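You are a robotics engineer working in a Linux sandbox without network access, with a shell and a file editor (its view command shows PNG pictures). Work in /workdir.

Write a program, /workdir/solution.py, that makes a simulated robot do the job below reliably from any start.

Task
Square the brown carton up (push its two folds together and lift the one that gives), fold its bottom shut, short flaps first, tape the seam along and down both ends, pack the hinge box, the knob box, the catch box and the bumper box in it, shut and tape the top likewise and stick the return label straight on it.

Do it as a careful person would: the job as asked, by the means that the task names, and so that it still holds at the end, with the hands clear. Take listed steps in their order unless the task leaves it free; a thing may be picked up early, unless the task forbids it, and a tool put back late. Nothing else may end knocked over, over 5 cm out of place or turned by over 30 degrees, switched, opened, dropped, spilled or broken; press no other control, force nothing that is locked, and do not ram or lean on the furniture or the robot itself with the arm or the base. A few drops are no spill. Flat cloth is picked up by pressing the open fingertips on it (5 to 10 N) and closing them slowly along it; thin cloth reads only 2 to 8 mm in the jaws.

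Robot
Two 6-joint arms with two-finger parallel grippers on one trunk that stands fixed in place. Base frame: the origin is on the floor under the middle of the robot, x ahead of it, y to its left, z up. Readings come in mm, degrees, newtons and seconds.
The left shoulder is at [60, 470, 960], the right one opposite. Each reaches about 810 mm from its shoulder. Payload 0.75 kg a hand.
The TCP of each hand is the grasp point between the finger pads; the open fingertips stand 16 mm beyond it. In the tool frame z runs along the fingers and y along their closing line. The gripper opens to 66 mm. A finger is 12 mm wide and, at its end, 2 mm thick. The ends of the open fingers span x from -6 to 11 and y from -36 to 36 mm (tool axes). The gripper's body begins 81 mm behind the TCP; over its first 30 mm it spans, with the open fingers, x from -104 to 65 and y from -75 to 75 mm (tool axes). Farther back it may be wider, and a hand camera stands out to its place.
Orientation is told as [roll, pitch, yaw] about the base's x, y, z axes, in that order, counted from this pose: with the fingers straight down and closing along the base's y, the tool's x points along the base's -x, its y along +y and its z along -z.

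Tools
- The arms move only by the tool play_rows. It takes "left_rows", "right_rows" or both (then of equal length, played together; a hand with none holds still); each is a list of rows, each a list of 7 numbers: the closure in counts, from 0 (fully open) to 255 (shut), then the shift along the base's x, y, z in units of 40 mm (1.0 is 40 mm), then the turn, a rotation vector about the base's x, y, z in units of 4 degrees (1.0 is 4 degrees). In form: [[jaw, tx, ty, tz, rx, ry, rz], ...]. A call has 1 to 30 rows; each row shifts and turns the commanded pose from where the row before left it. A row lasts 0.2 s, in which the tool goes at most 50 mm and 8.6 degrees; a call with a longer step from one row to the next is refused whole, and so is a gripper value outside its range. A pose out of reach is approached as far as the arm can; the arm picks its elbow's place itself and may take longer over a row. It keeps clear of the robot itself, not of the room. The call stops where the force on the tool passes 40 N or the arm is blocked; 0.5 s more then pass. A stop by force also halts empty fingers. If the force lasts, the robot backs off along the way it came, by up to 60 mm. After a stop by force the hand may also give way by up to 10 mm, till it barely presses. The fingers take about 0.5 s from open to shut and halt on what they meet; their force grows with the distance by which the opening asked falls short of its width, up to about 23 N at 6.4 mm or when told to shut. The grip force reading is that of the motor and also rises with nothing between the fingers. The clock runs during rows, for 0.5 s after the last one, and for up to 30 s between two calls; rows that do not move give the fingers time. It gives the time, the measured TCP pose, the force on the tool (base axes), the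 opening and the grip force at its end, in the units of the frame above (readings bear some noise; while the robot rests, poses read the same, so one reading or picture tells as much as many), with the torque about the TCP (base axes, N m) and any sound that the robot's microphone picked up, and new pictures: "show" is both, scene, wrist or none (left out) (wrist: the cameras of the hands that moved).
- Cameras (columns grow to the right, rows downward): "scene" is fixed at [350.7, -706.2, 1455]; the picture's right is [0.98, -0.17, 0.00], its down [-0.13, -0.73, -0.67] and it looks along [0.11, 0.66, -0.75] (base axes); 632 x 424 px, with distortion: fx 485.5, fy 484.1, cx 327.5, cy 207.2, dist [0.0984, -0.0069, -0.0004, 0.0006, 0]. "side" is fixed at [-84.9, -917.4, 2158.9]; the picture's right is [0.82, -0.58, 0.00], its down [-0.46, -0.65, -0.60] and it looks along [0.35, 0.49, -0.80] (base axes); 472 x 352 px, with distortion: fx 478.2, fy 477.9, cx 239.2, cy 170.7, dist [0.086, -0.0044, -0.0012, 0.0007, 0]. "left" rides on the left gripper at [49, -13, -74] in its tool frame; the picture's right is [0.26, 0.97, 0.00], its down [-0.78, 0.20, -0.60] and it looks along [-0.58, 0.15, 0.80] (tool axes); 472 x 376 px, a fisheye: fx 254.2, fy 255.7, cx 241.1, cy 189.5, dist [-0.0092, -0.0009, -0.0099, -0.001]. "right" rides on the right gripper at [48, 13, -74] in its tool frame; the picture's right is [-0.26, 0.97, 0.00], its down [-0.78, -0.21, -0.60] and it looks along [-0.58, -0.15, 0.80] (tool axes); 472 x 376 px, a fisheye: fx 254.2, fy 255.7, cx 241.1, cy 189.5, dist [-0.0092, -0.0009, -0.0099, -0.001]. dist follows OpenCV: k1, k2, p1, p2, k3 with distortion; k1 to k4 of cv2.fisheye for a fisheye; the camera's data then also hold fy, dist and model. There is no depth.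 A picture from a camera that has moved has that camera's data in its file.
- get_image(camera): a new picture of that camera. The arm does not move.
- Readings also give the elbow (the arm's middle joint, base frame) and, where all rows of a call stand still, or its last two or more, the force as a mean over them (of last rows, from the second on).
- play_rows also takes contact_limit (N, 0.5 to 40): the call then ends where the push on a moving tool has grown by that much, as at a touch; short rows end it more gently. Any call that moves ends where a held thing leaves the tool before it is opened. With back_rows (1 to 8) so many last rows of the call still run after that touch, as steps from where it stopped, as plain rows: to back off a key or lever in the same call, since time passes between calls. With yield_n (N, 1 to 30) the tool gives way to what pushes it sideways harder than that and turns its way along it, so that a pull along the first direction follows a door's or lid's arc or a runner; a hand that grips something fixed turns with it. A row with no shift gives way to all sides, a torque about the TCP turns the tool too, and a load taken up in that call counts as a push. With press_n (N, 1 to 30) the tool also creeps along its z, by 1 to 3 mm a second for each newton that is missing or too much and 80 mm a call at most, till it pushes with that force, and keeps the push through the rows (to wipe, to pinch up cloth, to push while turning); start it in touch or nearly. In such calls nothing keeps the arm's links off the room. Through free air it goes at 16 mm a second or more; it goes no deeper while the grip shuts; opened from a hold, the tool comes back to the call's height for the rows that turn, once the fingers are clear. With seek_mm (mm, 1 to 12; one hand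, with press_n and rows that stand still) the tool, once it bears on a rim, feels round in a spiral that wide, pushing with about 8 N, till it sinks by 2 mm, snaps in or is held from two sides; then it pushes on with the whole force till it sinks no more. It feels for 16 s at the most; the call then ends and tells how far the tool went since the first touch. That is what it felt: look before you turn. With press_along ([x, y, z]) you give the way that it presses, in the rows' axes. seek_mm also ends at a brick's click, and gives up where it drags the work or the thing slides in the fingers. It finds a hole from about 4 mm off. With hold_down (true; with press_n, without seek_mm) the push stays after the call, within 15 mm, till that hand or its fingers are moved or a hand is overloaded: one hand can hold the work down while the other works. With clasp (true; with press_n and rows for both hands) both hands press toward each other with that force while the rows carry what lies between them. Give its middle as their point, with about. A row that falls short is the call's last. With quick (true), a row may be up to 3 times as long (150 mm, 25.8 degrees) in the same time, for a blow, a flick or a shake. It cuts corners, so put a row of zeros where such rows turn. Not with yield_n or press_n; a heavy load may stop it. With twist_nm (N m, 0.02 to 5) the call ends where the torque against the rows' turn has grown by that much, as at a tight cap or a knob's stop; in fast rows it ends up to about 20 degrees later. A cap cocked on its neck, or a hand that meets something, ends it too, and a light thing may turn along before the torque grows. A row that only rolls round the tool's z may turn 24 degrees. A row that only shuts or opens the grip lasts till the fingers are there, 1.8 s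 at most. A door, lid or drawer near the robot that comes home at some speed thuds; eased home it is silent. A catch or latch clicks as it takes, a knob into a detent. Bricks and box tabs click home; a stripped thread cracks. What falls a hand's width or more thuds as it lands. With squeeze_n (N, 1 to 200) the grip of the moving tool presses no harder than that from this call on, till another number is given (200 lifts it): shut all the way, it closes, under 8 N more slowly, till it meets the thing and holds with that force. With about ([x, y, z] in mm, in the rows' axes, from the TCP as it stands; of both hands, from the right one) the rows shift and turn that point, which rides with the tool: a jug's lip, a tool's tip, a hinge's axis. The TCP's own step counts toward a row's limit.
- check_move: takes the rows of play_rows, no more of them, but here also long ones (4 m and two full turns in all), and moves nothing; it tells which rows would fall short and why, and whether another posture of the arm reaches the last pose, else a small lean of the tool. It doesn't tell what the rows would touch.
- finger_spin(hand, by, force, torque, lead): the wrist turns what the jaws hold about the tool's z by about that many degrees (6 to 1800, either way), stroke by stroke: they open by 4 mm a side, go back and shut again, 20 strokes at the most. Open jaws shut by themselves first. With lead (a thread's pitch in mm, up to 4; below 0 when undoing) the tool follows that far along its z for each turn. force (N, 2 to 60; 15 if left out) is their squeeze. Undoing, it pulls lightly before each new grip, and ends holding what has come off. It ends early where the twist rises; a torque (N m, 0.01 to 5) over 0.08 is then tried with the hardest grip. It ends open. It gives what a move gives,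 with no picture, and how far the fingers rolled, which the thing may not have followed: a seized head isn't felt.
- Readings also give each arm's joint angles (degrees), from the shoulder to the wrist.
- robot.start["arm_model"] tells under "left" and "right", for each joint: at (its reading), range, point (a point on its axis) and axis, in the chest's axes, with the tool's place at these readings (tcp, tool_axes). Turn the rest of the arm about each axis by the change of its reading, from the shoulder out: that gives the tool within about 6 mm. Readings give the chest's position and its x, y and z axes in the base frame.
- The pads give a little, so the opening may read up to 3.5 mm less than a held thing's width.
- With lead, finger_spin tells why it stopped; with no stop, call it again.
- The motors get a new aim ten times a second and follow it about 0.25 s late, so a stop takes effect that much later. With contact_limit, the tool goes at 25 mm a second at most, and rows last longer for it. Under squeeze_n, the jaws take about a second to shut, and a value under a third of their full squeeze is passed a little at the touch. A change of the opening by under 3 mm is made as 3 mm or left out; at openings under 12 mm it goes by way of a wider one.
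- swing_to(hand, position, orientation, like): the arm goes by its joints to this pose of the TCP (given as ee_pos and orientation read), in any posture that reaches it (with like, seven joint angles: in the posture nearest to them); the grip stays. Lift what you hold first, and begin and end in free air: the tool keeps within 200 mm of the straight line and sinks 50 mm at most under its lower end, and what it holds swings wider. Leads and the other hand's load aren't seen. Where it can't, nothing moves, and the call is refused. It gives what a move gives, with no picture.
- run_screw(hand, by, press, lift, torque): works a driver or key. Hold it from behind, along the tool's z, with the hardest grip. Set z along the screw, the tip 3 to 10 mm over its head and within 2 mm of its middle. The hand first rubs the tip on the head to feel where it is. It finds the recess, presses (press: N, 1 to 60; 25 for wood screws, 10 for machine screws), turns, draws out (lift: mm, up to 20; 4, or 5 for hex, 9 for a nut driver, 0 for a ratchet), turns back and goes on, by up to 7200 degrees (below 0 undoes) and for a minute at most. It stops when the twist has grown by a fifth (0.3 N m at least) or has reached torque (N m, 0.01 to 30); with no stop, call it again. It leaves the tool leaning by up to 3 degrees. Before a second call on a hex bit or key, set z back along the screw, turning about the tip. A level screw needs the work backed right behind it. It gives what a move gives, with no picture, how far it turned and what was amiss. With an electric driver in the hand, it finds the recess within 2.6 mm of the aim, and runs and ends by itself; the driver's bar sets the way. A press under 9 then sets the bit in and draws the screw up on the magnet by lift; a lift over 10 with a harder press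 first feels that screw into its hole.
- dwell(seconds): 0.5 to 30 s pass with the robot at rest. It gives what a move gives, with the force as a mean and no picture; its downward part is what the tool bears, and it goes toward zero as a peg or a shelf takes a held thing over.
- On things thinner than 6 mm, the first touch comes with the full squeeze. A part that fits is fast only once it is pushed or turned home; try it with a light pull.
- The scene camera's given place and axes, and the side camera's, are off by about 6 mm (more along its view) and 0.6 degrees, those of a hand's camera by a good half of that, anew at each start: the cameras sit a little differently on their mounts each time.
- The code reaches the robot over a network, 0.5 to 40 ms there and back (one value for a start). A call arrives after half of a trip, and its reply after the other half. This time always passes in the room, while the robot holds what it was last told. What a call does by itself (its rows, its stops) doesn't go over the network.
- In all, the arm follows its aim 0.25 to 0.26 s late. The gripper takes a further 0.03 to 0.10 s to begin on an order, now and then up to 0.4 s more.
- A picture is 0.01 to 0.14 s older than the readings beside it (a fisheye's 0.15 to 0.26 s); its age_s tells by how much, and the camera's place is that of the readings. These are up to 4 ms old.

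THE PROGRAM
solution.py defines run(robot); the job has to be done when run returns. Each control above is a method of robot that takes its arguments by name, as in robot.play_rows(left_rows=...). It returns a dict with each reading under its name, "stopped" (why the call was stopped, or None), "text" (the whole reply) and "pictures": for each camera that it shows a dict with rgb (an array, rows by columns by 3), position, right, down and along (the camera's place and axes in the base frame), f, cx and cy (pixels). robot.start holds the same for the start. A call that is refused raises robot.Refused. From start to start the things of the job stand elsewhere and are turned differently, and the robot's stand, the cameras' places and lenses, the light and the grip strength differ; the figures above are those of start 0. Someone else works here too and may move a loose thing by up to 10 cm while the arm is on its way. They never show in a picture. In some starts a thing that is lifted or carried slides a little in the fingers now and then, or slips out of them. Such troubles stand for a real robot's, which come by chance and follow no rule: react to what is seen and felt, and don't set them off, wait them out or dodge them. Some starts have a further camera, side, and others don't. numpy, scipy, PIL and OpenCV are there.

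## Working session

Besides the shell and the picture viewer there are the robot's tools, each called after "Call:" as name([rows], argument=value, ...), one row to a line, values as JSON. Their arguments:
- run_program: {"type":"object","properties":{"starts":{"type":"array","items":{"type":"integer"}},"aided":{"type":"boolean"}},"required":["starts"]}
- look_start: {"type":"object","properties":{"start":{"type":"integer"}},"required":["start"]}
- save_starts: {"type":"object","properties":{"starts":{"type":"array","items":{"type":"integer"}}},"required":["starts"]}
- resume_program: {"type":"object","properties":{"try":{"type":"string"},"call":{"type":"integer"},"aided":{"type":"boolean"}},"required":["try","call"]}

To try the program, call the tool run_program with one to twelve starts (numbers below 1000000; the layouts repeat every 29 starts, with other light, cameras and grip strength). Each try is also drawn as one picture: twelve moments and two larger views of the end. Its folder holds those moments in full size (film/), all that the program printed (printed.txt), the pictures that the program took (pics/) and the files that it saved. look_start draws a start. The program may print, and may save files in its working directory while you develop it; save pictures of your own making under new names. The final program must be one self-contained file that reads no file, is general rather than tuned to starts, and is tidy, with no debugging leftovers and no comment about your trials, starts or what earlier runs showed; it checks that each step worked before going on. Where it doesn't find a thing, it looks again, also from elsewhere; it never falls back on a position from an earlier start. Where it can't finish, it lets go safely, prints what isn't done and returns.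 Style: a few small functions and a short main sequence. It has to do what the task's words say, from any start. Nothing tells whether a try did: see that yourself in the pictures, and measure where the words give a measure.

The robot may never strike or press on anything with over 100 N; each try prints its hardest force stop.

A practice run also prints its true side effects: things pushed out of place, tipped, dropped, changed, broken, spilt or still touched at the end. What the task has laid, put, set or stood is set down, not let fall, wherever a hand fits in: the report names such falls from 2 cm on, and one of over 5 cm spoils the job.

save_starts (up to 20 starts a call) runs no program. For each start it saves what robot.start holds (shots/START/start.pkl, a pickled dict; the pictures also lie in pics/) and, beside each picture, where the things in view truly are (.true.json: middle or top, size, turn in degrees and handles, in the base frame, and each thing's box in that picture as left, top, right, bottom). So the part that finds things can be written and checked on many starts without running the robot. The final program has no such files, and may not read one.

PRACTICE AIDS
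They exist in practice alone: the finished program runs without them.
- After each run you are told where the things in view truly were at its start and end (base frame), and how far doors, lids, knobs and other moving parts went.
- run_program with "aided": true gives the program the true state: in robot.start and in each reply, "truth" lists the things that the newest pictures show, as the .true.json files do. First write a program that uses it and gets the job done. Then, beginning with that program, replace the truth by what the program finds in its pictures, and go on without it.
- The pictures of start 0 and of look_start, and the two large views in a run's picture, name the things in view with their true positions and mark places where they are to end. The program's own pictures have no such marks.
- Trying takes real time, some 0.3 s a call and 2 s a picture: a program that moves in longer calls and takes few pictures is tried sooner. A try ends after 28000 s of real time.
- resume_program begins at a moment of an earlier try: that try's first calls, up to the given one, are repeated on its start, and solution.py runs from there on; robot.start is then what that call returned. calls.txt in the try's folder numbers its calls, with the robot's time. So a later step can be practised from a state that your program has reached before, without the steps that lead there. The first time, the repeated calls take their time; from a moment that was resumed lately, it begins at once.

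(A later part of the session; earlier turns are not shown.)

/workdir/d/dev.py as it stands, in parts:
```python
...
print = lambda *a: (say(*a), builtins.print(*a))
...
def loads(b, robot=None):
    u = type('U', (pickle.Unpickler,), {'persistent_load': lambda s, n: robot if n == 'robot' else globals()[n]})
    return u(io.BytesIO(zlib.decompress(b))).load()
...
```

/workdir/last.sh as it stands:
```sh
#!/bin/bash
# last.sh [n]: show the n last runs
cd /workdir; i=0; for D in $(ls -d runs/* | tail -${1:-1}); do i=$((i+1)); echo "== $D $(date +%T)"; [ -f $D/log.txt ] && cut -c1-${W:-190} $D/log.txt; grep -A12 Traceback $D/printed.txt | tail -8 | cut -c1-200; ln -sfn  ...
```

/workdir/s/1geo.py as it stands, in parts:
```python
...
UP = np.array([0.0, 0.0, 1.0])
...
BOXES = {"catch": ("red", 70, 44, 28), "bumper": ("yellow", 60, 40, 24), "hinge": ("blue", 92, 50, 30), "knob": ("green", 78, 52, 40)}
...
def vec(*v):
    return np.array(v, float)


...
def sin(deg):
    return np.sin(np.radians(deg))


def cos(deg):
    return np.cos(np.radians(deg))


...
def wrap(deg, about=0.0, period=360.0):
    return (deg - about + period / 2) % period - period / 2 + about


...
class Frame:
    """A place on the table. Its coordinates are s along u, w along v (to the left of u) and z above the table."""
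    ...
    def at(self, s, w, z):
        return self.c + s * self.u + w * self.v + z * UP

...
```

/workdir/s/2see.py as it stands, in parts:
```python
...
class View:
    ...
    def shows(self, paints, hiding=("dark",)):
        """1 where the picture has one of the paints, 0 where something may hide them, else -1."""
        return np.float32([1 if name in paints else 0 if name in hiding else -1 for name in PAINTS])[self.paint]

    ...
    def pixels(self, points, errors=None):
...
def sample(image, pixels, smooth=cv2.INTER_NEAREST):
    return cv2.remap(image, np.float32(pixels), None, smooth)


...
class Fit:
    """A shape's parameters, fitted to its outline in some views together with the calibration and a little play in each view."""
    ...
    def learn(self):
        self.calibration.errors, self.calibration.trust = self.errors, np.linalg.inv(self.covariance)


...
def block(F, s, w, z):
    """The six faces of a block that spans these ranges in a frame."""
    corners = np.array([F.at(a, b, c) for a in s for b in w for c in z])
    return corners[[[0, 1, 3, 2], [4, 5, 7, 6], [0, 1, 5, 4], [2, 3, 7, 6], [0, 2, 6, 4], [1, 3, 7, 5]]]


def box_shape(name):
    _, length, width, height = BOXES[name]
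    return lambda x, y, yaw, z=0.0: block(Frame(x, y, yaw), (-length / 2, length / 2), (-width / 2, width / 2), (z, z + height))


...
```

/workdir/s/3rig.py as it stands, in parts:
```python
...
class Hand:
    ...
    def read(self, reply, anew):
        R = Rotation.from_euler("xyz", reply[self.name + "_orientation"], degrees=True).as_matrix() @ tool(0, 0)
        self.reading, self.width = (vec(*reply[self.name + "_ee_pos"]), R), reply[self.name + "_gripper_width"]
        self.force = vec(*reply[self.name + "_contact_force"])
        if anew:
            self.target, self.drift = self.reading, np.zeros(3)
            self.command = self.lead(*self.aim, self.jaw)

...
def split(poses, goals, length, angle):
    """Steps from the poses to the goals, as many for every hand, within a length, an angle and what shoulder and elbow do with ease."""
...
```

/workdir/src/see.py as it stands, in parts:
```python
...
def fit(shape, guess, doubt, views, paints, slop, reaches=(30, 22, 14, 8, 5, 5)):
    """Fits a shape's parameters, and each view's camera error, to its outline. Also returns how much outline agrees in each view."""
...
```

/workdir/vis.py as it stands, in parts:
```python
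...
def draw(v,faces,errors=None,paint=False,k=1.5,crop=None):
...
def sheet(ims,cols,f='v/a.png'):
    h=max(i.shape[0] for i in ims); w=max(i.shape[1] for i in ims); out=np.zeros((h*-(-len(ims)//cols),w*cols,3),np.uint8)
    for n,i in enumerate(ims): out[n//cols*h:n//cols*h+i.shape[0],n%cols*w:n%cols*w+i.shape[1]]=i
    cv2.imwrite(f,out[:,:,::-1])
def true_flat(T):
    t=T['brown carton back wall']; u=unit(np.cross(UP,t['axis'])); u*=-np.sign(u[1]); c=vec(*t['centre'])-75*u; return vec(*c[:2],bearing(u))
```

Call:
run_program(starts=[2,5,8,12,16,25], aided=true)

```text
start 2: the program ran to its end; ended at 16 s after 14 calls; force stops 0; side effects: none; picture: runs/068_start2/film.png
truly, at the start (base frame, mm): hinge box middle [336.0, 65.0, 755.0], turned 13.0 degrees; brown carton inside top [358.0, -217.0, 818.0], turned -95.0 degrees; knob box middle [540.0, 119.0, 760.0], turned -12.0 degrees; catch box middle [494.0, -44.0, 754.0], turned 0.0 degrees; bumper box middle [374.0, -51.0, 752.0], turned -154.0 degrees; return label middle [647.0, 75.0, 815.0], turned -85.0 degrees; brown carton back top flap middle [477.0, -378.0, 751.0], turned to 0.0 degrees (shut 90.0, open 0.0); brown carton back wall middle [389.0, -370.0, 751.0], turned to 178.0 degrees (shut 90.0, open 0.0); brown carton back bottom flap middle [300.0, -362.0, 751.0], turned to 0.0 degrees (shut 90.0, open 0.0); brown carton front top flap middle [491.0, -229.0, 742.0], turned to 0.0 degrees (shut 90.0, open 0.0); brown carton left top flap middle [491.0, -194.0, 748.0], turned to 0.0 degrees (shut 90.0, open 0.0); brown carton left wall middle [406.0, -186.0, 748.0], turned to 2.0 degrees (shut 90.0, open 0.0); brown carton front bottom flap middle [314.0, -212.0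, 742.0], turned to 0.0 degrees (shut 90.0, open 0.0); brown carton left bottom flap middle [321.0, -178.0, 748.0], turned to 0.0 degrees (shut 90.0, open 0.0); blue tape gun middle [533.0, -604.0, 769.0], turned 3.0 degrees; leaflet middle [719.0, -226.0, 873.0], turned -87.0 degrees
truly, at the end (base frame, mm): brown carton middle [403.0, -221.0, 742.0], turned -95.0 degrees; hinge box middle [336.0, 65.0, 755.0], turned 13.0 degrees; brown carton inside top [358.0, -217.0, 818.0], turned -95.0 degrees; knob box middle [540.0, 119.0, 760.0], turned -12.0 degrees; catch box middle [494.0, -44.0, 754.0], turned 0.0 degrees; bumper box middle [374.0, -51.0, 752.0], turned -154.0 degrees; return label middle [647.0, 75.0, 815.0], turned -85.0 degrees; brown carton left bottom flap middle [321.0, -178.0, 748.0], turned to 0.0 degrees (shut 90.0, open 0.0); brown carton left wall middle [406.0, -186.0, 748.0], turned to 2.0 degrees (shut 90.0, open 0.0); brown carton front bottom flap middle [314.0, -212.0, 742.0], turned to 0.0 degrees (shut 90.0, open 0.0); blue tape gun middle [533.0, -604.0, 769.0], turned 3.0 degrees; brown carton left top flap middle [491.0, -194.0, 748.0], turned to 0.0 degrees (shut 90.0, open 0.0); brown carton back top flap middle [477.0, -378.0, 751.0], turned to 0.0 degrees (shut 90.0, open 0.0); brown carton back wall middle [389.0, -370.0, 751.0], turned to 178.0 degrees (shut 90.0, open 0.0); brown carton front top flap middle [491.0, -229.0, 742.0], turned to 0.0 degrees (shut 90.0, open 0.0); brown carton back bottom flap middle [300.0, -362.0, 751.0], turned to 0.0 degrees (shut 90.0, open 0.0)
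truly, parts that move: brown carton back top flap turns from 90 (shut) to 0 (open) degrees: 0 at the start, 0 to 0 on the way, 0 at the end; brown carton back wall turns from 90 (shut) to 0 (open) degrees: 178 at the start, 178 to 178 on the way, 178 at the end; brown carton back bottom flap turns from 90 (shut) to 0 (open) degrees: 0 at the start, 0 to 0 on the way, 0 at the end; brown carton front top flap turns from 90 (shut) to 0 (open) degrees: 0 at the start, 0 to 0 on the way, 0 at the end; brown carton left top flap turns from 90 (shut) to 0 (open) degrees: 0 at the start, 0 to 0 on the way, 0 at the end; brown carton left wall turns from 90 (shut) to 0 (open) degrees: 2 at the start, 2 to 2 on the way, 2 at the end; brown carton front bottom flap turns from 90 (shut) to 0 (open) degrees: 0 at the start, 0 to 0 on the way, 0 at the end; brown carton left bottom flap turns from 90 (shut) to 0 (open) degrees: 0 at the start, 0 to 0 on the way, 0 at the end

start 5: the program ran to its end; ended at 15 s after 14 calls; force stops 0; side effects: none; picture: runs/068_start5/film.png
truly, at the start (base frame, mm): brown carton middle [434.0, -287.0, 742.0], turned -83.0 degrees; hinge box middle [326.0, -13.0, 755.0], turned 159.0 degrees; brown carton inside top [390.0, -292.0, 818.0], turned -83.0 degrees; knob box middle [405.0, 160.0, 760.0], turned 106.0 degrees; catch box middle [443.0, -32.0, 754.0], turned 75.0 degrees; bumper box middle [586.0, -101.0, 752.0], turned 124.0 degrees; return label middle [535.0, 50.0, 815.0], turned -90.0 degrees; brown carton left wall middle [430.0, -252.0, 748.0], turned to 2.0 degrees (shut 90.0, open 0.0); brown carton back wall middle [452.0, -435.0, 751.0], turned to 178.0 degrees (shut 90.0, open 0.0);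 brown carton front bottom flap middle [346.0, -297.0, 742.0], turned to 0.0 degrees (shut 90.0, open 0.0); brown carton left bottom flap middle [346.0, -261.0, 748.0], turned to 0.0 degrees (shut 90.0, open 0.0); brown carton back bottom flap middle [363.0, -446.0, 751.0], turned to 0.0 degrees (shut 90.0, open 0.0); label feeder middle [561.0, 50.0, 777.0], turned -90.0 degrees; brown carton left top flap middle [515.0, -242.0, 748.0], turned to 0.0 degrees (shut 90.0, open 0.0); brown carton front top flap middle [522.0, -276.0, 742.0], turned to 0.0 degrees (shut 90.0, open 0.0); brown carton back top flap middle [540.0, -425.0, 751.0], turned to 0.0 degrees (shut 90.0, open 0.0)
truly, at the end (base frame, mm): brown carton middle [434.0, -287.0, 742.0], turned -83.0 degrees; hinge box middle [326.0, -13.0, 755.0], turned 159.0 degrees; brown carton inside top [390.0, -292.0, 818.0], turned -83.0 degrees; knob box middle [405.0, 160.0, 760.0], turned 106.0 degrees; catch box middle [443.0, -32.0, 754.0], turned 75.0 degrees; bumper box middle [586.0, -101.0, 752.0], turned 124.0 degrees; return label middle [535.0, 50.0, 815.0], turned -90.0 degrees; label feeder middle [561.0, 50.0, 777.0], turned -90.0 degrees; brown carton back wall middle [452.0, -435.0, 751.0], turned to 178.0 degrees (shut 90.0, open 0.0); blue tape gun middle [489.0, -670.0, 769.0], turned 8.0 degrees; brown carton back top flap middle [540.0, -425.0, 751.0], turned to 0.0 degrees (shut 90.0, open 0.0); brown carton back bottom flap middle [363.0, -446.0, 751.0], turned to 0.0 degrees (shut 90.0, open 0.0); brown carton left bottom flap middle [346.0, -261.0, 748.0], turned to 0.0 degrees (shut 90.0, open 0.0); brown carton left wall middle [430.0, -252.0, 748.0], turned to 2.0 degrees (shut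 90.0, open 0.0); brown carton front bottom flap middle [346.0, -297.0, 742.0], turned to 0.0 degrees (shut 90.0, open 0.0); brown carton left top flap middle [515.0, -242.0, 748.0], turned to 0.0 degrees (shut 90.0, open 0.0)
truly, parts that move: brown carton left wall turns from 90 (shut) to 0 (open) degrees: 2 at the start, 2 to 2 on the way, 2 at the end; brown carton back wall turns from 90 (shut) to 0 (open) degrees: 178 at the start, 178 to 178 on the way, 178 at the end; brown carton front bottom flap turns from 90 (shut) to 0 (open) degrees: 0 at the start, 0 to 0 on the way, 0 at the end; brown carton left bottom flap turns from 90 (shut) to 0 (open) degrees: 0 at the start, 0 to 0 on the way, 0 at the end; brown carton back bottom flap turns from 90 (shut) to 0 (open) degrees: 0 at the start, 0 to 0 on the way, 0 at the end; brown carton left top flap turns from 90 (shut) to 0 (open) degrees: 0 at the start, 0 to 0 on the way, 0 at the end; brown carton front top flap turns from 90 (shut) to 0 (open) degrees: 0 at the start, 0 to 0 on the way, 0 at the end; brown carton back top flap turns from 90 (shut) to 0 (open) degrees: 0 at the start, 0 to 0 on the way, 0 at the end

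start 8: the program ran to its end; ended at 15 s after 14 calls; force stops 0; side effects: none; picture: runs/068_start8/film.png
truly, at the start (base frame, mm): brown carton middle [374.0, -151.0, 742.0], turned -65.0 degrees; hinge box middle [313.0, 222.0, 755.0], turned -168.0 degrees; brown carton inside top [334.0, -169.0, 818.0], turned -65.0 degrees; knob box middle [487.0, 284.0, 760.0], turned -27.0 degrees; catch box middle [561.0, -43.0, 754.0], turned 134.0 degrees; bumper box middle [510.0, 140.0, 752.0], turned -95.0 degrees; return label middle [633.0, 124.0, 815.0], turned -98.0 degrees; brown carton left wall middle [360.0, -119.0, 748.0], turned to 2.0 degrees (shut 90.0, open 0.0); brown carton left bottom flap middle [283.0, -154.0, 748.0], turned to 0.0 degrees (shut 90.0, open 0.0); brown carton front bottom flap middle [294.0, -188.0, 742.0], turned to 0.0 degrees (shut 90.0, open 0.0); brown carton left top flap middle [437.0, -84.0, 748.0], turned to 0.0 degrees (shut 90.0, open 0.0); brown carton front top flap middle [455.0, -114.0, 742.0], turned to 0.0 degrees (shut 90.0, open 0.0); brown carton back wall middle [437.0, -287.0, 751.0], turned to 178.0 degrees (shut 90.0, open 0.0); brown carton back bottom flap middle [356.0, -324.0, 751.0], turned to 0.0 degrees (shut 90.0, open 0.0); brown carton back top flap middle [518.0, -250.0, 751.0], turned to 0.0 degrees (shut 90.0, open 0.0); brown carton right wall middle [451.0, -319.0, 744.0], turned to 2.0 degrees (shut 90.0, open 0.0)
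truly, at the end (base frame, mm): brown carton middle [374.0, -151.0, 742.0], turned -65.0 degrees; hinge box middle [313.0, 222.0, 755.0], turned -168.0 degrees; brown carton inside top [334.0, -169.0, 818.0], turned -65.0 degrees; knob box middle [487.0, 284.0, 760.0], turned -27.0 degrees; catch box middle [561.0, -43.0, 754.0], turned 134.0 degrees; bumper box middle [510.0, 140.0, 752.0], turned -95.0 degrees; return label middle [633.0, 124.0, 815.0], turned -98.0 degrees; brown carton left wall middle [360.0, -119.0, 748.0], turned to 2.0 degrees (shut 90.0, open 0.0); brown carton left bottom flap middle [283.0, -154.0, 748.0], turned to 0.0 degrees (shut 90.0, open 0.0); brown carton left top flap middle [437.0, -84.0, 748.0], turned to 0.0 degrees (shut 90.0, open 0.0); brown carton front bottom flap middle [294.0, -188.0, 742.0], turned to 0.0 degrees (shut 90.0, open 0.0); brown carton front top flap middle [455.0, -114.0, 742.0], turned to 0.0 degrees (shut 90.0, open 0.0); blue tape gun middle [552.0, -515.0, 769.0], turned 21.0 degrees; brown carton right bottom flap middle [374.0, -354.0, 744.0], turned to -0.0 degrees (shut 90.0, open 0.0); brown carton right wall middle [451.0, -319.0, 744.0], turned to 2.0 degrees (shut 90.0, open 0.0); brown carton back wall middle [437.0, -287.0, 751.0], turned to 178.0 degrees (shut 90.0, open 0.0)
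truly, parts that move: brown carton left wall turns from 90 (shut) to 0 (open) degrees: 2 at the start, 2 to 2 on the way, 2 at the end; brown carton left bottom flap turns from 90 (shut) to 0 (open) degrees: 0 at the start, 0 to 0 on the way, 0 at the end; brown carton front bottom flap turns from 90 (shut) to 0 (open) degrees: 0 at the start, 0 to 0 on the way, 0 at the end; brown carton left top flap turns from 90 (shut) to 0 (open) degrees: 0 at the start, 0 to 0 on the way, 0 at the end; brown carton front top flap turns from 90 (shut) to 0 (open) degrees: 0 at the start, 0 to 0 on the way, 0 at the end; brown carton back wall turns from 90 (shut) to 0 (open) degrees: 178 at the start, 178 to 178 on the way, 178 at the end; brown carton back bottom flap turns from 90 (shut) to 0 (open) degrees: 0 at the start, 0 to 0 on the way, 0 at the end; brown carton back top flap turns from 90 (shut) to 0 (open) degrees: 0 at the start, 0 to 0 on the way, 0 at the end

start 12: the program ran to its end; ended at 15 s after 14 calls; force stops 0; side effects: none; picture: runs/068_start12/film.png
truly, at the start (base frame, mm): hinge box middle [479.0, 29.0, 755.0], turned 161.0 degrees; brown carton inside top [440.0, -138.0, 818.0], turned -108.0 degrees; knob box middle [361.0, 195.0, 760.0], turned -60.0 degrees; catch box middle [299.0, -64.0, 754.0], turned 93.0 degrees; bumper box middle [453.0, 179.0, 752.0], turned 60.0 degrees; return label middle [629.0, 140.0, 815.0], turned -104.0 degrees; brown carton left bottom flap middle [413.0, -93.0, 748.0], turned to 0.0 degrees (shut 90.0, open 0.0); brown carton front bottom flap middle [398.0, -125.0, 742.0], turned to 0.0 degrees (shut 90.0, open 0.0); brown carton back bottom flap middle [353.0, -268.0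, 751.0], turned to 0.0 degrees (shut 90.0, open 0.0); brown carton left wall middle [494.0, -118.0, 748.0], turned to 2.0 degrees (shut 90.0, open 0.0); brown carton right bottom flap middle [346.0, -302.0, 744.0], turned to -0.0 degrees (shut 90.0, open 0.0); brown carton back wall middle [437.0, -295.0, 751.0], turned to 178.0 degrees (shut 90.0, open 0.0); label feeder middle [654.0, 134.0, 777.0], turned -104.0 degrees; brown carton right wall middle [427.0, -328.0, 744.0], turned to 2.0 degrees (shut 90.0, open 0.0); brown carton left top flap middle [574.0, -144.0, 748.0], turned to 0.0 degrees (shut 90.0, open 0.0); brown carton back top flap middle [522.0, -322.0, 751.0], turned to 0.0 degrees (shut 90.0, open 0.0)
truly, at the end (base frame, mm): hinge box middle [479.0, 29.0, 755.0], turned 161.0 degrees; brown carton inside top [440.0, -138.0, 818.0], turned -108.0 degrees; knob box middle [361.0, 195.0, 760.0], turned -60.0 degrees; catch box middle [299.0, -64.0, 754.0], turned 93.0 degrees; bumper box middle [453.0, 179.0, 752.0], turned 60.0 degrees; return label middle [629.0, 140.0, 815.0], turned -104.0 degrees; brown carton left bottom flap middle [413.0, -93.0, 748.0], turned to 0.0 degrees (shut 90.0, open 0.0); brown carton front bottom flap middle [398.0, -125.0, 742.0], turned to 0.0 degrees (shut 90.0, open 0.0); blue tape gun middle [499.0, -542.0, 769.0], turned 32.0 degrees; brown carton left wall middle [494.0, -118.0, 748.0], turned to 2.0 degrees (shut 90.0, open 0.0); brown carton back bottom flap middle [353.0, -268.0, 751.0], turned to 0.0 degrees (shut 90.0, open 0.0); brown carton right top flap middle [508.0, -354.0, 744.0], turned to -0.0 degrees (shut 90.0, open 0.0); brown carton left top flap middle [574.0, -144.0, 748.0], turned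 to 0.0 degrees (shut 90.0, open 0.0); brown carton right wall middle [427.0, -328.0, 744.0], turned to 2.0 degrees (shut 90.0, open 0.0); brown carton back top flap middle [522.0, -322.0, 751.0], turned to 0.0 degrees (shut 90.0, open 0.0); brown carton right bottom flap middle [346.0, -302.0, 744.0], turned to -0.0 degrees (shut 90.0, open 0.0)
truly, parts that move: brown carton left bottom flap turns from 90 (shut) to 0 (open) degrees: 0 at the start, 0 to 0 on the way, 0 at the end; brown carton front bottom flap turns from 90 (shut) to 0 (open) degrees: 0 at the start, 0 to 0 on the way, 0 at the end; brown carton back bottom flap turns from 90 (shut) to 0 (open) degrees: 0 at the start, 0 to 0 on the way, 0 at the end; brown carton left wall turns from 90 (shut) to 0 (open) degrees: 2 at the start, 2 to 2 on the way, 2 at the end; brown carton right bottom flap turns from 90 (shut) to 0 (open) degrees: -0 at the start, -0 to -0 on the way, -0 at the end; brown carton back wall turns from 90 (shut) to 0 (open) degrees: 178 at the start, 178 to 178 on the way, 178 at the end; brown carton right wall turns from 90 (shut) to 0 (open) degrees: 2 at the start, 2 to 2 on the way, 2 at the end; brown carton left top flap turns from 90 (shut) to 0 (open) degrees: 0 at the start, 0 to 0 on the way, 0 at the end

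start 16: the program ran to its end; ended at 15 s after 14 calls; force stops 0; side effects: none; picture: runs/068_start16/film.png
truly, at the start (base frame, mm): brown carton middle [363.0, -314.0, 742.0], turned -68.0 degrees; hinge box middle [572.0, -130.0, 755.0], turned 54.0 degrees; brown carton inside top [322.0, -331.0, 818.0], turned -68.0 degrees; knob box middle [420.0, -51.0, 760.0], turned 133.0 degrees; catch box middle [406.0, 128.0, 754.0], turned -17.0 degrees; bumper box middle [292.0, -99.0, 752.0], turned 52.0 degrees; return label middle [530.0, 22.0, 815.0], turned -102.0 degrees; brown carton left wall middle [350.0, -282.0, 748.0], turned to 2.0 degrees (shut 90.0, open 0.0); brown carton left bottom flap middle [271.0, -314.0, 748.0], turned to 0.0 degrees (shut 90.0, open 0.0); brown carton front bottom flap middle [281.0, -348.0, 742.0], turned to 0.0 degrees (shut 90.0, open 0.0); brown carton back wall middle [420.0, -453.0, 751.0], turned to 178.0 degrees (shut 90.0, open 0.0); brown carton left top flap middle [428.0, -249.0, 748.0], turned to 0.0 degrees (shut 90.0, open 0.0); brown carton front top flap middle [445.0, -280.0, 742.0], turned to 0.0 degrees (shut 90.0, open 0.0); brown carton back bottom flap middle [338.0, -487.0, 751.0], turned to 0.0 degrees (shut 90.0, open 0.0); brown carton back top flap middle [503.0, -419.0, 751.0], turned to 0.0 degrees (shut 90.0, open 0.0); brown carton right wall middle [434.0, -486.0, 744.0], turned to 2.0 degrees (shut 90.0, open 0.0)
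truly, at the end (base frame, mm): brown carton middle [363.0, -314.0, 742.0], turned -68.0 degrees; hinge box middle [572.0, -130.0, 755.0], turned 54.0 degrees; brown carton inside top [322.0, -331.0, 818.0], turned -68.0 degrees; knob box middle [420.0, -51.0, 760.0], turned 133.0 degrees; catch box middle [406.0, 128.0, 754.0], turned -17.0 degrees; bumper box middle [292.0, -99.0, 752.0], turned 52.0 degrees; return label middle [530.0, 22.0, 815.0], turned -102.0 degrees; label feeder middle [556.0, 17.0, 777.0], turned -102.0 degrees; brown carton right wall middle [434.0, -486.0, 744.0], turned to 2.0 degrees (shut 90.0, open 0.0); brown carton back wall middle [420.0, -453.0, 751.0], turned to 178.0 degrees (shut 90.0, open 0.0); brown carton right top flap middle [512.0, -453.0, 744.0], turned to -0.0 degrees (shut 90.0, open 0.0); brown carton back top flap middle [503.0, -419.0, 751.0], turned to 0.0 degrees (shut 90.0, open 0.0); brown carton right bottom flap middle [355.0, -518.0, 744.0], turned to -0.0 degrees (shut 90.0, open 0.0); brown carton back bottom flap middle [338.0, -487.0, 751.0], turned to 0.0 degrees (shut 90.0, open 0.0); brown carton left top flap middle [428.0, -249.0, 748.0], turned to 0.0 degrees (shut 90.0, open 0.0); blue tape gun middle [402.0, -708.0, 769.0], turned 5.0 degrees
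truly, parts that move: brown carton left wall turns from 90 (shut) to 0 (open) degrees: 2 at the start, 2 to 2 on the way, 2 at the end; brown carton left bottom flap turns from 90 (shut) to 0 (open) degrees: 0 at the start, 0 to 0 on the way, 0 at the end; brown carton front bottom flap turns from 90 (shut) to 0 (open) degrees: 0 at the start, 0 to 0 on the way, 0 at the end; brown carton back wall turns from 90 (shut) to 0 (open) degrees: 178 at the start, 178 to 178 on the way, 178 at the end; brown carton left top flap turns from 90 (shut) to 0 (open) degrees: 0 at the start, 0 to 0 on the way, 0 at the end; brown carton front top flap turns from 90 (shut) to 0 (open) degrees: 0 at the start, 0 to 0 on the way, 0 at the end; brown carton back bottom flap turns from 90 (shut) to 0 (open) degrees: 0 at the start, 0 to 0 on the way, 0 at the end; brown carton back top flap turns from 90 (shut) to 0 (open) degrees: 0 at the start, 0 to 0 on the way, 0 at the end

start 25: the program ran to its end; ended at 15 s after 14 calls; force stops 0; side effects: none; picture: runs/068_start25/film.png
truly, at the start (base frame, mm): hinge box middle [416.0, 255.0, 755.0], turned 137.0 degrees; brown carton inside top [489.0, -163.0, 818.0], turned -103.0 degrees; knob box middle [375.0, 108.0, 760.0], turned -165.0 degrees; catch box middle [350.0, -179.0, 754.0], turned -101.0 degrees; bumper box middle [386.0, 3.0, 752.0], turned 175.0 degrees; return label middle [592.0, 64.0, 815.0], turned -119.0 degrees; label feeder middle [614.0, 51.0, 777.0], turned -119.0 degrees; brown carton back bottom flap middle [411.0, -299.0, 751.0], turned to 0.0 degrees (shut 90.0, open 0.0); brown carton right bottom flap middle [407.0, -334.0, 744.0], turned to -0.0 degrees (shut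 90.0, open 0.0); brown carton front bottom flap middle [446.0, -153.0, 742.0], turned to 0.0 degrees (shut 90.0, open 0.0); brown carton left bottom flap middle [458.0, -120.0, 748.0], turned to 0.0 degrees (shut 90.0, open 0.0); brown carton back wall middle [498.0, -319.0, 751.0], turned to 178.0 degrees (shut 90.0, open 0.0); brown carton right wall middle [490.0, -354.0, 744.0], turned to 2.0 degrees (shut 90.0, open 0.0); brown carton left wall middle [541.0, -139.0, 748.0], turned to 2.0 degrees (shut 90.0, open 0.0); brown carton back top flap middle [584.0, -340.0, 751.0], turned to 0.0 degrees (shut 90.0, open 0.0); brown carton right top flap middle [572.0, -373.0, 744.0], turned to -0.0 degrees (shut 90.0, open 0.0)
truly, at the end (base frame, mm): hinge box middle [416.0, 255.0, 755.0], turned 137.0 degrees; brown carton inside top [489.0, -163.0, 818.0], turned -103.0 degrees; knob box middle [375.0, 108.0, 760.0], turned -165.0 degrees; catch box middle [350.0, -179.0, 754.0], turned -101.0 degrees; bumper box middle [386.0, 3.0, 752.0], turned 175.0 degrees; return label middle [592.0, 64.0, 815.0], turned -119.0 degrees; brown carton left bottom flap middle [458.0, -120.0, 748.0], turned to 0.0 degrees (shut 90.0, open 0.0); brown carton front bottom flap middle [446.0, -153.0, 742.0], turned to 0.0 degrees (shut 90.0, open 0.0); blue tape gun middle [543.0, -581.0, 769.0], turned 31.0 degrees; brown carton left wall middle [541.0, -139.0, 748.0], turned to 2.0 degrees (shut 90.0, open 0.0); brown carton right wall middle [490.0, -354.0, 744.0], turned to 2.0 degrees (shut 90.0, open 0.0); brown carton right top flap middle [572.0, -373.0, 744.0], turned to -0.0 degrees (shut 90.0, open 0.0); label feeder middle [614.0, 51.0, 777.0], turned -119.0 degrees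; brown carton back wall middle [498.0, -319.0, 751.0], turned to 178.0 degrees (shut 90.0, open 0.0); brown carton right bottom flap middle [407.0, -334.0, 744.0], turned to -0.0 degrees (shut 90.0, open 0.0); brown carton back top flap middle [584.0, -340.0, 751.0], turned to 0.0 degrees (shut 90.0, open 0.0)
truly, parts that move: brown carton back bottom flap turns from 90 (shut) to 0 (open) degrees: 0 at the start, 0 to 0 on the way, 0 at the end; brown carton right bottom flap turns from 90 (shut) to 0 (open) degrees: -0 at the start, -0 to -0 on the way, -0 at the end; brown carton front bottom flap turns from 90 (shut) to 0 (open) degrees: 0 at the start, 0 to 0 on the way, 0 at the end; brown carton left bottom flap turns from 90 (shut) to 0 (open) degrees: 0 at the start, 0 to 0 on the way, 0 at the end; brown carton back wall turns from 90 (shut) to 0 (open) degrees: 178 at the start, 178 to 178 on the way, 178 at the end; brown carton right wall turns from 90 (shut) to 0 (open) degrees: 2 at the start, 2 to 2 on the way, 2 at the end; brown carton left wall turns from 90 (shut) to 0 (open) degrees: 2 at the start, 2 to 2 on the way, 2 at the end; brown carton back top flap turns from 90 (shut) to 0 (open) degrees: 0 at the start, 0 to 0 on the way, 0 at the end
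```

```bash
cd /workdir; ./last.sh 1; cat >> vis.py <<'E'
_p=print
exec(open('/workdir/d/dev.py').read()); print=_p; say=_p
np.set_printoptions(precision=1,suppress=True,linewidth=200)
def survey_data(s,run='068'):
    V,K=loads(open(f'/workdir/runs/{run}_start{s}/views.bin','rb').read()); return V,{**shot_truth(s),**K}
E
python3 - <<'E'
from vis import *
V,T=survey_data(12); print([v.camera for v in V]); print(T['blue tape gun'])
W=[v for v in V[4:12]]
sheet([draw(v,None,k=.8)[::-1,::-1] for v in W],4)
E
```

```text
== runs/068_start8 22:33:49
[('0,0,-2', '0.4,0.1,-0.0'), ('-1,-1,-3', '-0.6,-0.3,-0.3')]
[('-1,-1,-2', '0.1,0.5,0.1'), ('2,2,1', '-0.2,0.1,-0.2')]
[('1,1,2', '0.4,-0.3,-0.1'), ('-3,-0,0', '0.1,0.4,-0.1')]
[('-2,1,-5', '0.9,0.2,0.2'), ('2,-1,-2', '-0.5,-0.1,-0.1')]
[end] #14 t=15  lw=2 carton:374,-151,742 y-65 inside:334,-169,818 y-65
['scene', 'right', 'left', 'side', 'left', 'right', 'left', 'right', 'left', 'right', 'left', 'right', 'scene', 'side']
{'name': 'blue tape gun', 'centre': [499.0, -542.0, 769.0], 'size': [307.0, 125.0, 58.0], 'yaw': 32.0, 'tilt': 0, 'foot_top_z': [740.0, 798.0], 'handles': [[429.0, -606.0, 769.0]]}
```

View /workdir/v/a.png

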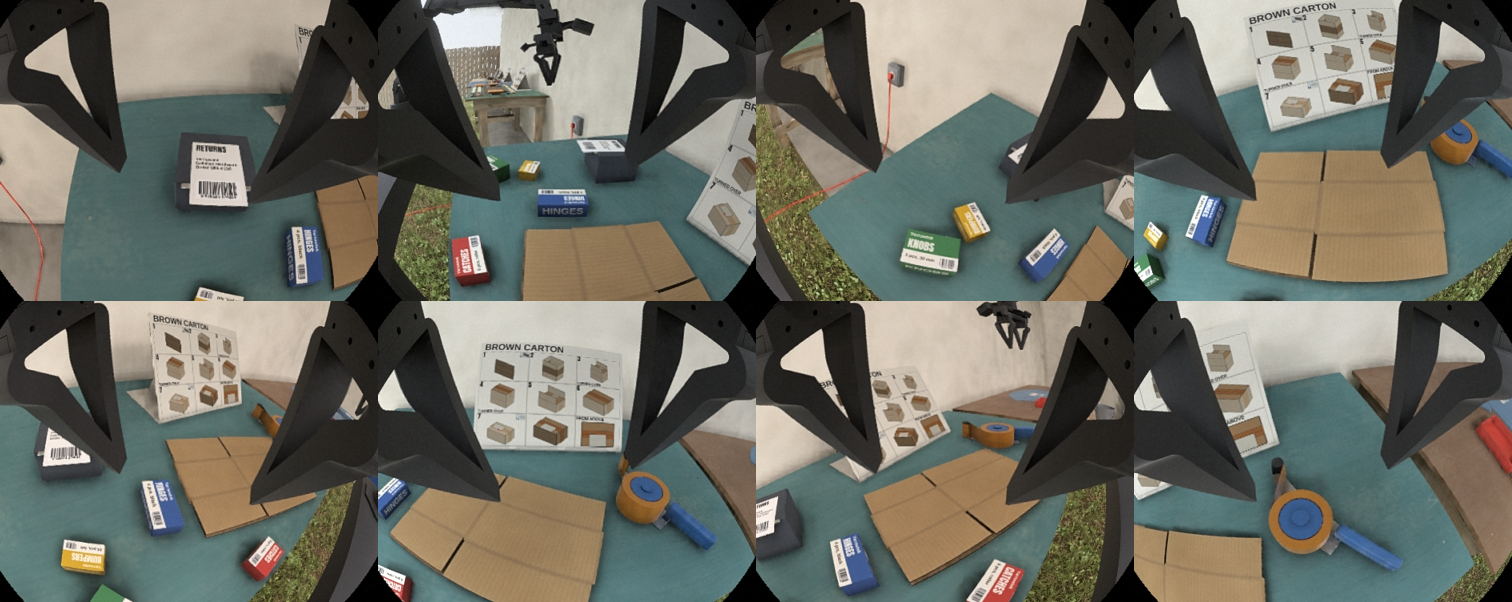

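```bash
cd /workdir; python3 - <<'E'
s=open('s/2see.py').read()
a,b=s.split('''

# ---------------------------------------------------------------- the things' shapes''')
a+='''

def scan(shape, guess, span, turns, views, evidence, cell=5):
    """Likely poses of a shape, best first: its shadow as cast from each camera is slid over that picture's plan of the table."""
    faces = shape(*guess)
    level, half = faces[..., 2].mean(), int(1.6 * abs(faces[..., :2] - guess[:2]).max() / cell) + 4
    steps = cell * np.arange(-(span // cell) - half, span // cell + half + 1)
    grid = np.dstack(np.broadcast_arrays(guess[0] + steps, guess[1] + steps[:, None], level))
    plans, found = [sample(seen, view.pixels(grid)) for view, seen in zip(views, evidence)], []
    for by in turns:
        pose, score = guess + by * np.eye(len(guess))[2], 0
        faces = shape(*pose)
        for view, plan in zip(views, plans):
            eye, mask = view.place()[0], np.zeros((2 * half + 1,) * 2, np.float32)
            shadow = eye + (faces - eye) * (eye[2] - level) / np.maximum(eye[2] - faces[..., 2:], 20)
            for face in (shadow[..., :2] - guess[:2]) / cell + half:
                cv2.fillPoly(mask, [np.int32(8 * face)], 1, shift=3)
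            score = score + cv2.matchTemplate(plan, 2 * mask - cv2.dilate(mask, np.ones((7, 7))), cv2.TM_CCORR)
        _, best, _, place = cv2.minMaxLoc(score)
        pose[:2] += cell * (vec(*place) - span // cell)
        found.append((best, pose))
    return [pose for _, pose in sorted(found, key=lambda f: -f[0])]


def find(shape, paints, guess, views, span, turns, doubt=(), hiding=("dark",), reaches=(14, 10, 7, 5, 5), tries=2):
    """The best fit of a shape of these paints within span of the guess."""
    starts = scan(shape, vec(*guess), span, turns, views, [view.shows(paints[:1], (*hiding, *paints)) for view in views])
    evidence = [view.shows(paints, hiding) for view in views]
    return max((Fit(shape, pose, (30, 30, 20, *doubt), views, evidence, reaches) for pose in starts[:tries]), key=lambda fit: fit.score)
'''
open('s/2see.py','w').write(a+'''

# ---------------------------------------------------------------- the things' shapes'''+b)
E
cat > t_s1.py <<'E'
from vis import *
ims=[]
for s in (2,5,8,12,16,25):
    V,T=survey_data(s); V=V[1:3]+V[4:]; t=time.time()
    f=find(flat_carton,['card'],(450,-250,-85),V,300,range(-45,46,10),reaches=(40,30,22,14,8,5,5)); f.learn()
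    out=[s,'%.1fs'%(time.time()-t),f.values-true_flat({'brown carton back wall':T['back wall']}),'%.2f %d'%(f.share,f.agreed)]
    for n in BOXES:
        b=T[n+' box']; g=vec(*b['centre'][:2],b['yaw']); f=find(box_shape(n),[BOXES[n][0],'white'],(450,80,0),V,340,range(0,180,20)); f.learn(); d=f.values-g; d[2]=wrap(d[2],0,180); out+=[d,'%.2f %d'%(f.share,f.agreed)]
    print(*out,'%.1fs'%(time.time()-t)); print('    ',V[0].calibration.errors[:2].round(1).tolist())
    g=T['blue tape gun']; F=Frame(*g['centre'][:2],g['yaw']); v=V[9]
    for z in (42,56):
        ss,ww=np.meshgrid(np.arange(-170,170),np.arange(90,-90,-1)); P=F.c+ss[...,None]*F.u+ww[...,None]*F.v+z*UP
        im=np.uint8(sample(v.rgb,v.pixels(P),cv2.INTER_CUBIC).clip(0,255)); im=cv2.resize(im,None,fx=2,fy=2)
        im[::40]=im[::40]//2+100; im[:,20::40]=im[:,20::40]//2+100; im[180]=(255,0,0); im[:,340]=(255,0,0)
        if s in(8,12,25): ims.append(im)
sheet(ims,2)
E
python3 t_s1.py
```

```text
2 1.1s [5.9 1.4 0.5] 0.95 1336 [2.3 6.6 0.6] 0.96 200 [1.2 5.7 1.5] 0.66 117 [0.5 4.2 0.9] 0.97 94 [-0.8  7.8  0.8] 0.98 209 3.2s
     [[-1.0, 1.5, -0.6, -0.1, 0.1, 0.1, 0.4, 0.0, 0.2, 1.9, 1.3, 2.1], [-2.9, 0.5, 1.6, -0.0, 0.2, 0.1, 0.7, 0.5, -0.8, -1.2, -0.1, 0.6]]
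5 1.2s [ 1.9 -2.6 -0.2] 0.96 1656 [-0.3  0.4  0.2] 0.96 298 [0.3 1.4 0.5] 0.77 144 [-0.8 -0.3 -0.1] 0.99 265 [-2.9  0.9  1. ] 0.96 219 3.3s
     [[1.7, 0.4, -1.0, 0.1, -0.1, -0.1, 1.8, -0.3, -0.0, -3.3, 2.3, 0.6], [-2.4, -1.5, 0.2, -0.1, -0.0, -0.1, -0.2, 0.3, -0.3, 2.0, -1.2, -2.1]]
8 1.2s [ 0.6 -1.  -0.6] 0.97 1922 [ 0.2  0.1 -0.2] 0.95 196 [ 1.9  0.  -0.9] 0.64 127 [ 0.6  1.  -0.1] 0.98 159 [1.8 0.5 0.2] 0.95 181 3.1s
     [[-3.3, -0.1, 1.0, -0.4, -0.3, -0.2, 0.6, -0.1, 0.3, -2.6, -1.6, 0.2], [-0.8, -1.2, -3.2, -0.1, 0.0, 0.0, -1.5, -0.2, -0.0, 4.1, 0.9, -0.3]]
12 1.1s [5.4 2.4 0.5] 0.97 1876 [2.9 2.5 1. ] 0.97 212 [0.2 5.3 0.9] 0.82 159 [2.  5.1 0.5] 0.99 328 [-0.3  3.   0.6] 0.97 165 3.4s
     [[-0.6, 1.6, 0.5, -0.1, 0.1, 0.0, 0.6, 0.2, -0.0, 0.3, 1.5, 0.9], [-1.9, 0.4, 1.4, 0.3, 0.1, 0.1, 0.3, 0.9, -1.0, -0.8, -0.2, 1.9]]
16 1.2s [ 7.9  0.9 -0.1] 0.94 1591 [ 5.7  4.  -0.2] 0.94 188 [5.2 2.8 0. ] 0.76 131 [ 5.6  3.6 -0.4] 0.94 231 [3.8 4.2 0.7] 0.97 298 3.5s
     [[-0.1, 0.8, 1.5, -0.1, 0.1, 0.0, -0.5, 0.4, -0.2, 3.5, -0.0, -2.4], [-0.2, 0.9, 0.7, 0.1, 0.0, 0.0, 0.7, 0.4, -0.2, -1.2, -1.0, 1.7]]
25 1.3s [-4.6 -0.8  0.1] 0.98 1785 [-4.   0.4  0. ] 0.98 202 [-4.1  2.8  0.2] 0.73 180 [-4.1  3.  -0.3] 0.95 175 [-4.2  2.8 -0.1] 0.95 213 3.5s
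     [[-2.3, 1.5, 1.8, -0.1, -0.0, 0.0, 0.3, 0.3, 0.4, -0.0, 0.8, 2.0], [-1.8, -1.2, -1.4, 0.0, 0.0, 0.1, 0.2, 0.3, -0.7, -1.5, 1.3, 4.1]]
```

View /workdir/v/a.png

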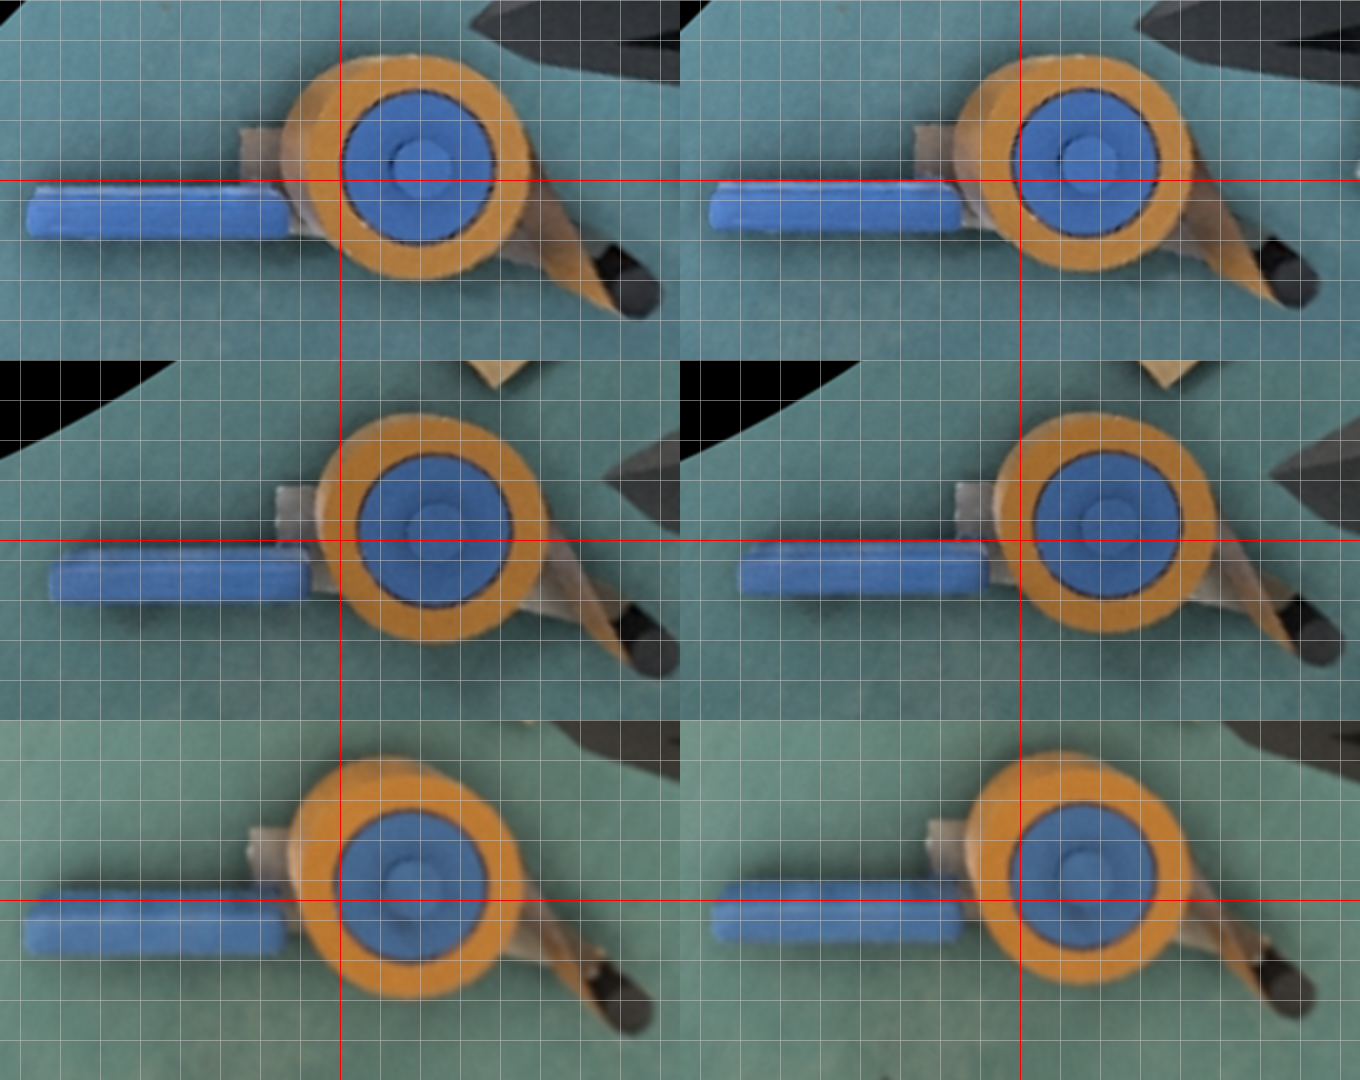

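```bash
cd /workdir; cat >> s/2see.py <<'E'


def label_shape(x, y, yaw):
    return block(Frame(x, y, yaw), (-38, 38), (-57, 57), (75, 75))[5:]
E
cat > t_s2.py <<'E'
from vis import *
ims=[]
def disc(F,s,w,z,r): return np.array([[F.at(s+r*cos(a+b),w+r*sin(a+b),z) for b in (0,30,180,210)] for a in range(0,180,30)])
def gun(x,y,yaw,z0,z1,hw,r,hz,s0,s1,w0):
    F=Frame(x,y,yaw); return np.concatenate([block(F,(s0,s1),(w0-hw,w0+hw),(z0,z1)),disc(F,34.5,8.5,hz,r)])
for s in (2,5,8,12,16,25):
    V,T=survey_data(s); V=V[1:3]+V[4:]; t=time.time()
    f=find(flat_carton,['card'],(450,-250,-85),V,300,range(-45,46,10),reaches=(40,30,22,14,8,5,5)); f.learn()
    for n in BOXES:
        b=T[n+' box']; g=vec(*b['centre'][:2],b['yaw']); f=find(box_shape(n),[BOXES[n][0],'white'],(450,80,0),V,340,range(0,180,20)); f.learn()
        if n=='bumper' and s in (2,8):
            for v in (V[2],V[4],V[6]): ims+=[draw(v,box_shape(n)(*f.values),k=3,crop=240),draw(v,box_shape(n)(*f.values),paint=True,k=3,crop=240)]
    g=T['blue tape gun']; g=vec(*g['centre'][:2],g['yaw'])
    f=find(gun,['blue'],(500,-560,15,14,44,12,36.5,55,-155,-27,-17.5),V,260,range(-60,61,12),doubt=(5,5,3,3,3,5,5,3)); print(s,f.values[:3]-g,f.values[3:],'%.2f %d'%(f.share,f.agreed),end=' ')
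    g=T['return label']; g=vec(*g['centre'][:2],g['yaw'])
    f=find(label_shape,['white'],(600,170,-90),V,260,range(-45,46,15),hiding=()); print(f.values-g,'%.2f %d'%(f.share,f.agreed))
    ims.append(draw(V[2],label_shape(*f.values),paint=True,k=2,crop=240))
sheet(ims,6)
E
python3 t_s2.py
```

```text
2 [9.9 4.  0.5] [  14.9   43.5   10.4   37.8   54.6 -155.5  -25.3  -17.8] 0.91 209 [-0.8  9.6  0.6] 0.43 48
5 [6.  2.2 0.7] [  16.4   44.8   10.6   38.1   55.4 -154.9  -24.6  -17.5] 0.93 194 [-1.8  1.4  0.6] 0.71 126
8 [0.1 0.1 0. ] [  14.3   43.5   10.    38.    53.4 -155.5  -24.8  -18. ] 0.94 192 [-0.2  0.1 -0.2] 0.59 82
12 [8.7 3.5 0.7] [  14.8   44.    10.1   38.1   54.  -155.2  -24.2  -17.6] 0.96 203 [-0.8  6.8  0.1] 0.62 88
16 [11.6  4.2  1.3] [  14.4   43.3   10.4   38.    54.2 -154.1  -24.8  -17.5] 0.95 145 [2.1 6.7 0.4] 0.82 137
25 [-3.6  0.8  0.4] [  14.6   43.9   10.3   37.9   54.1 -155.1  -24.6  -17.8] 0.93 190 [-5.6  2.8 -0.4] 0.57 91
```

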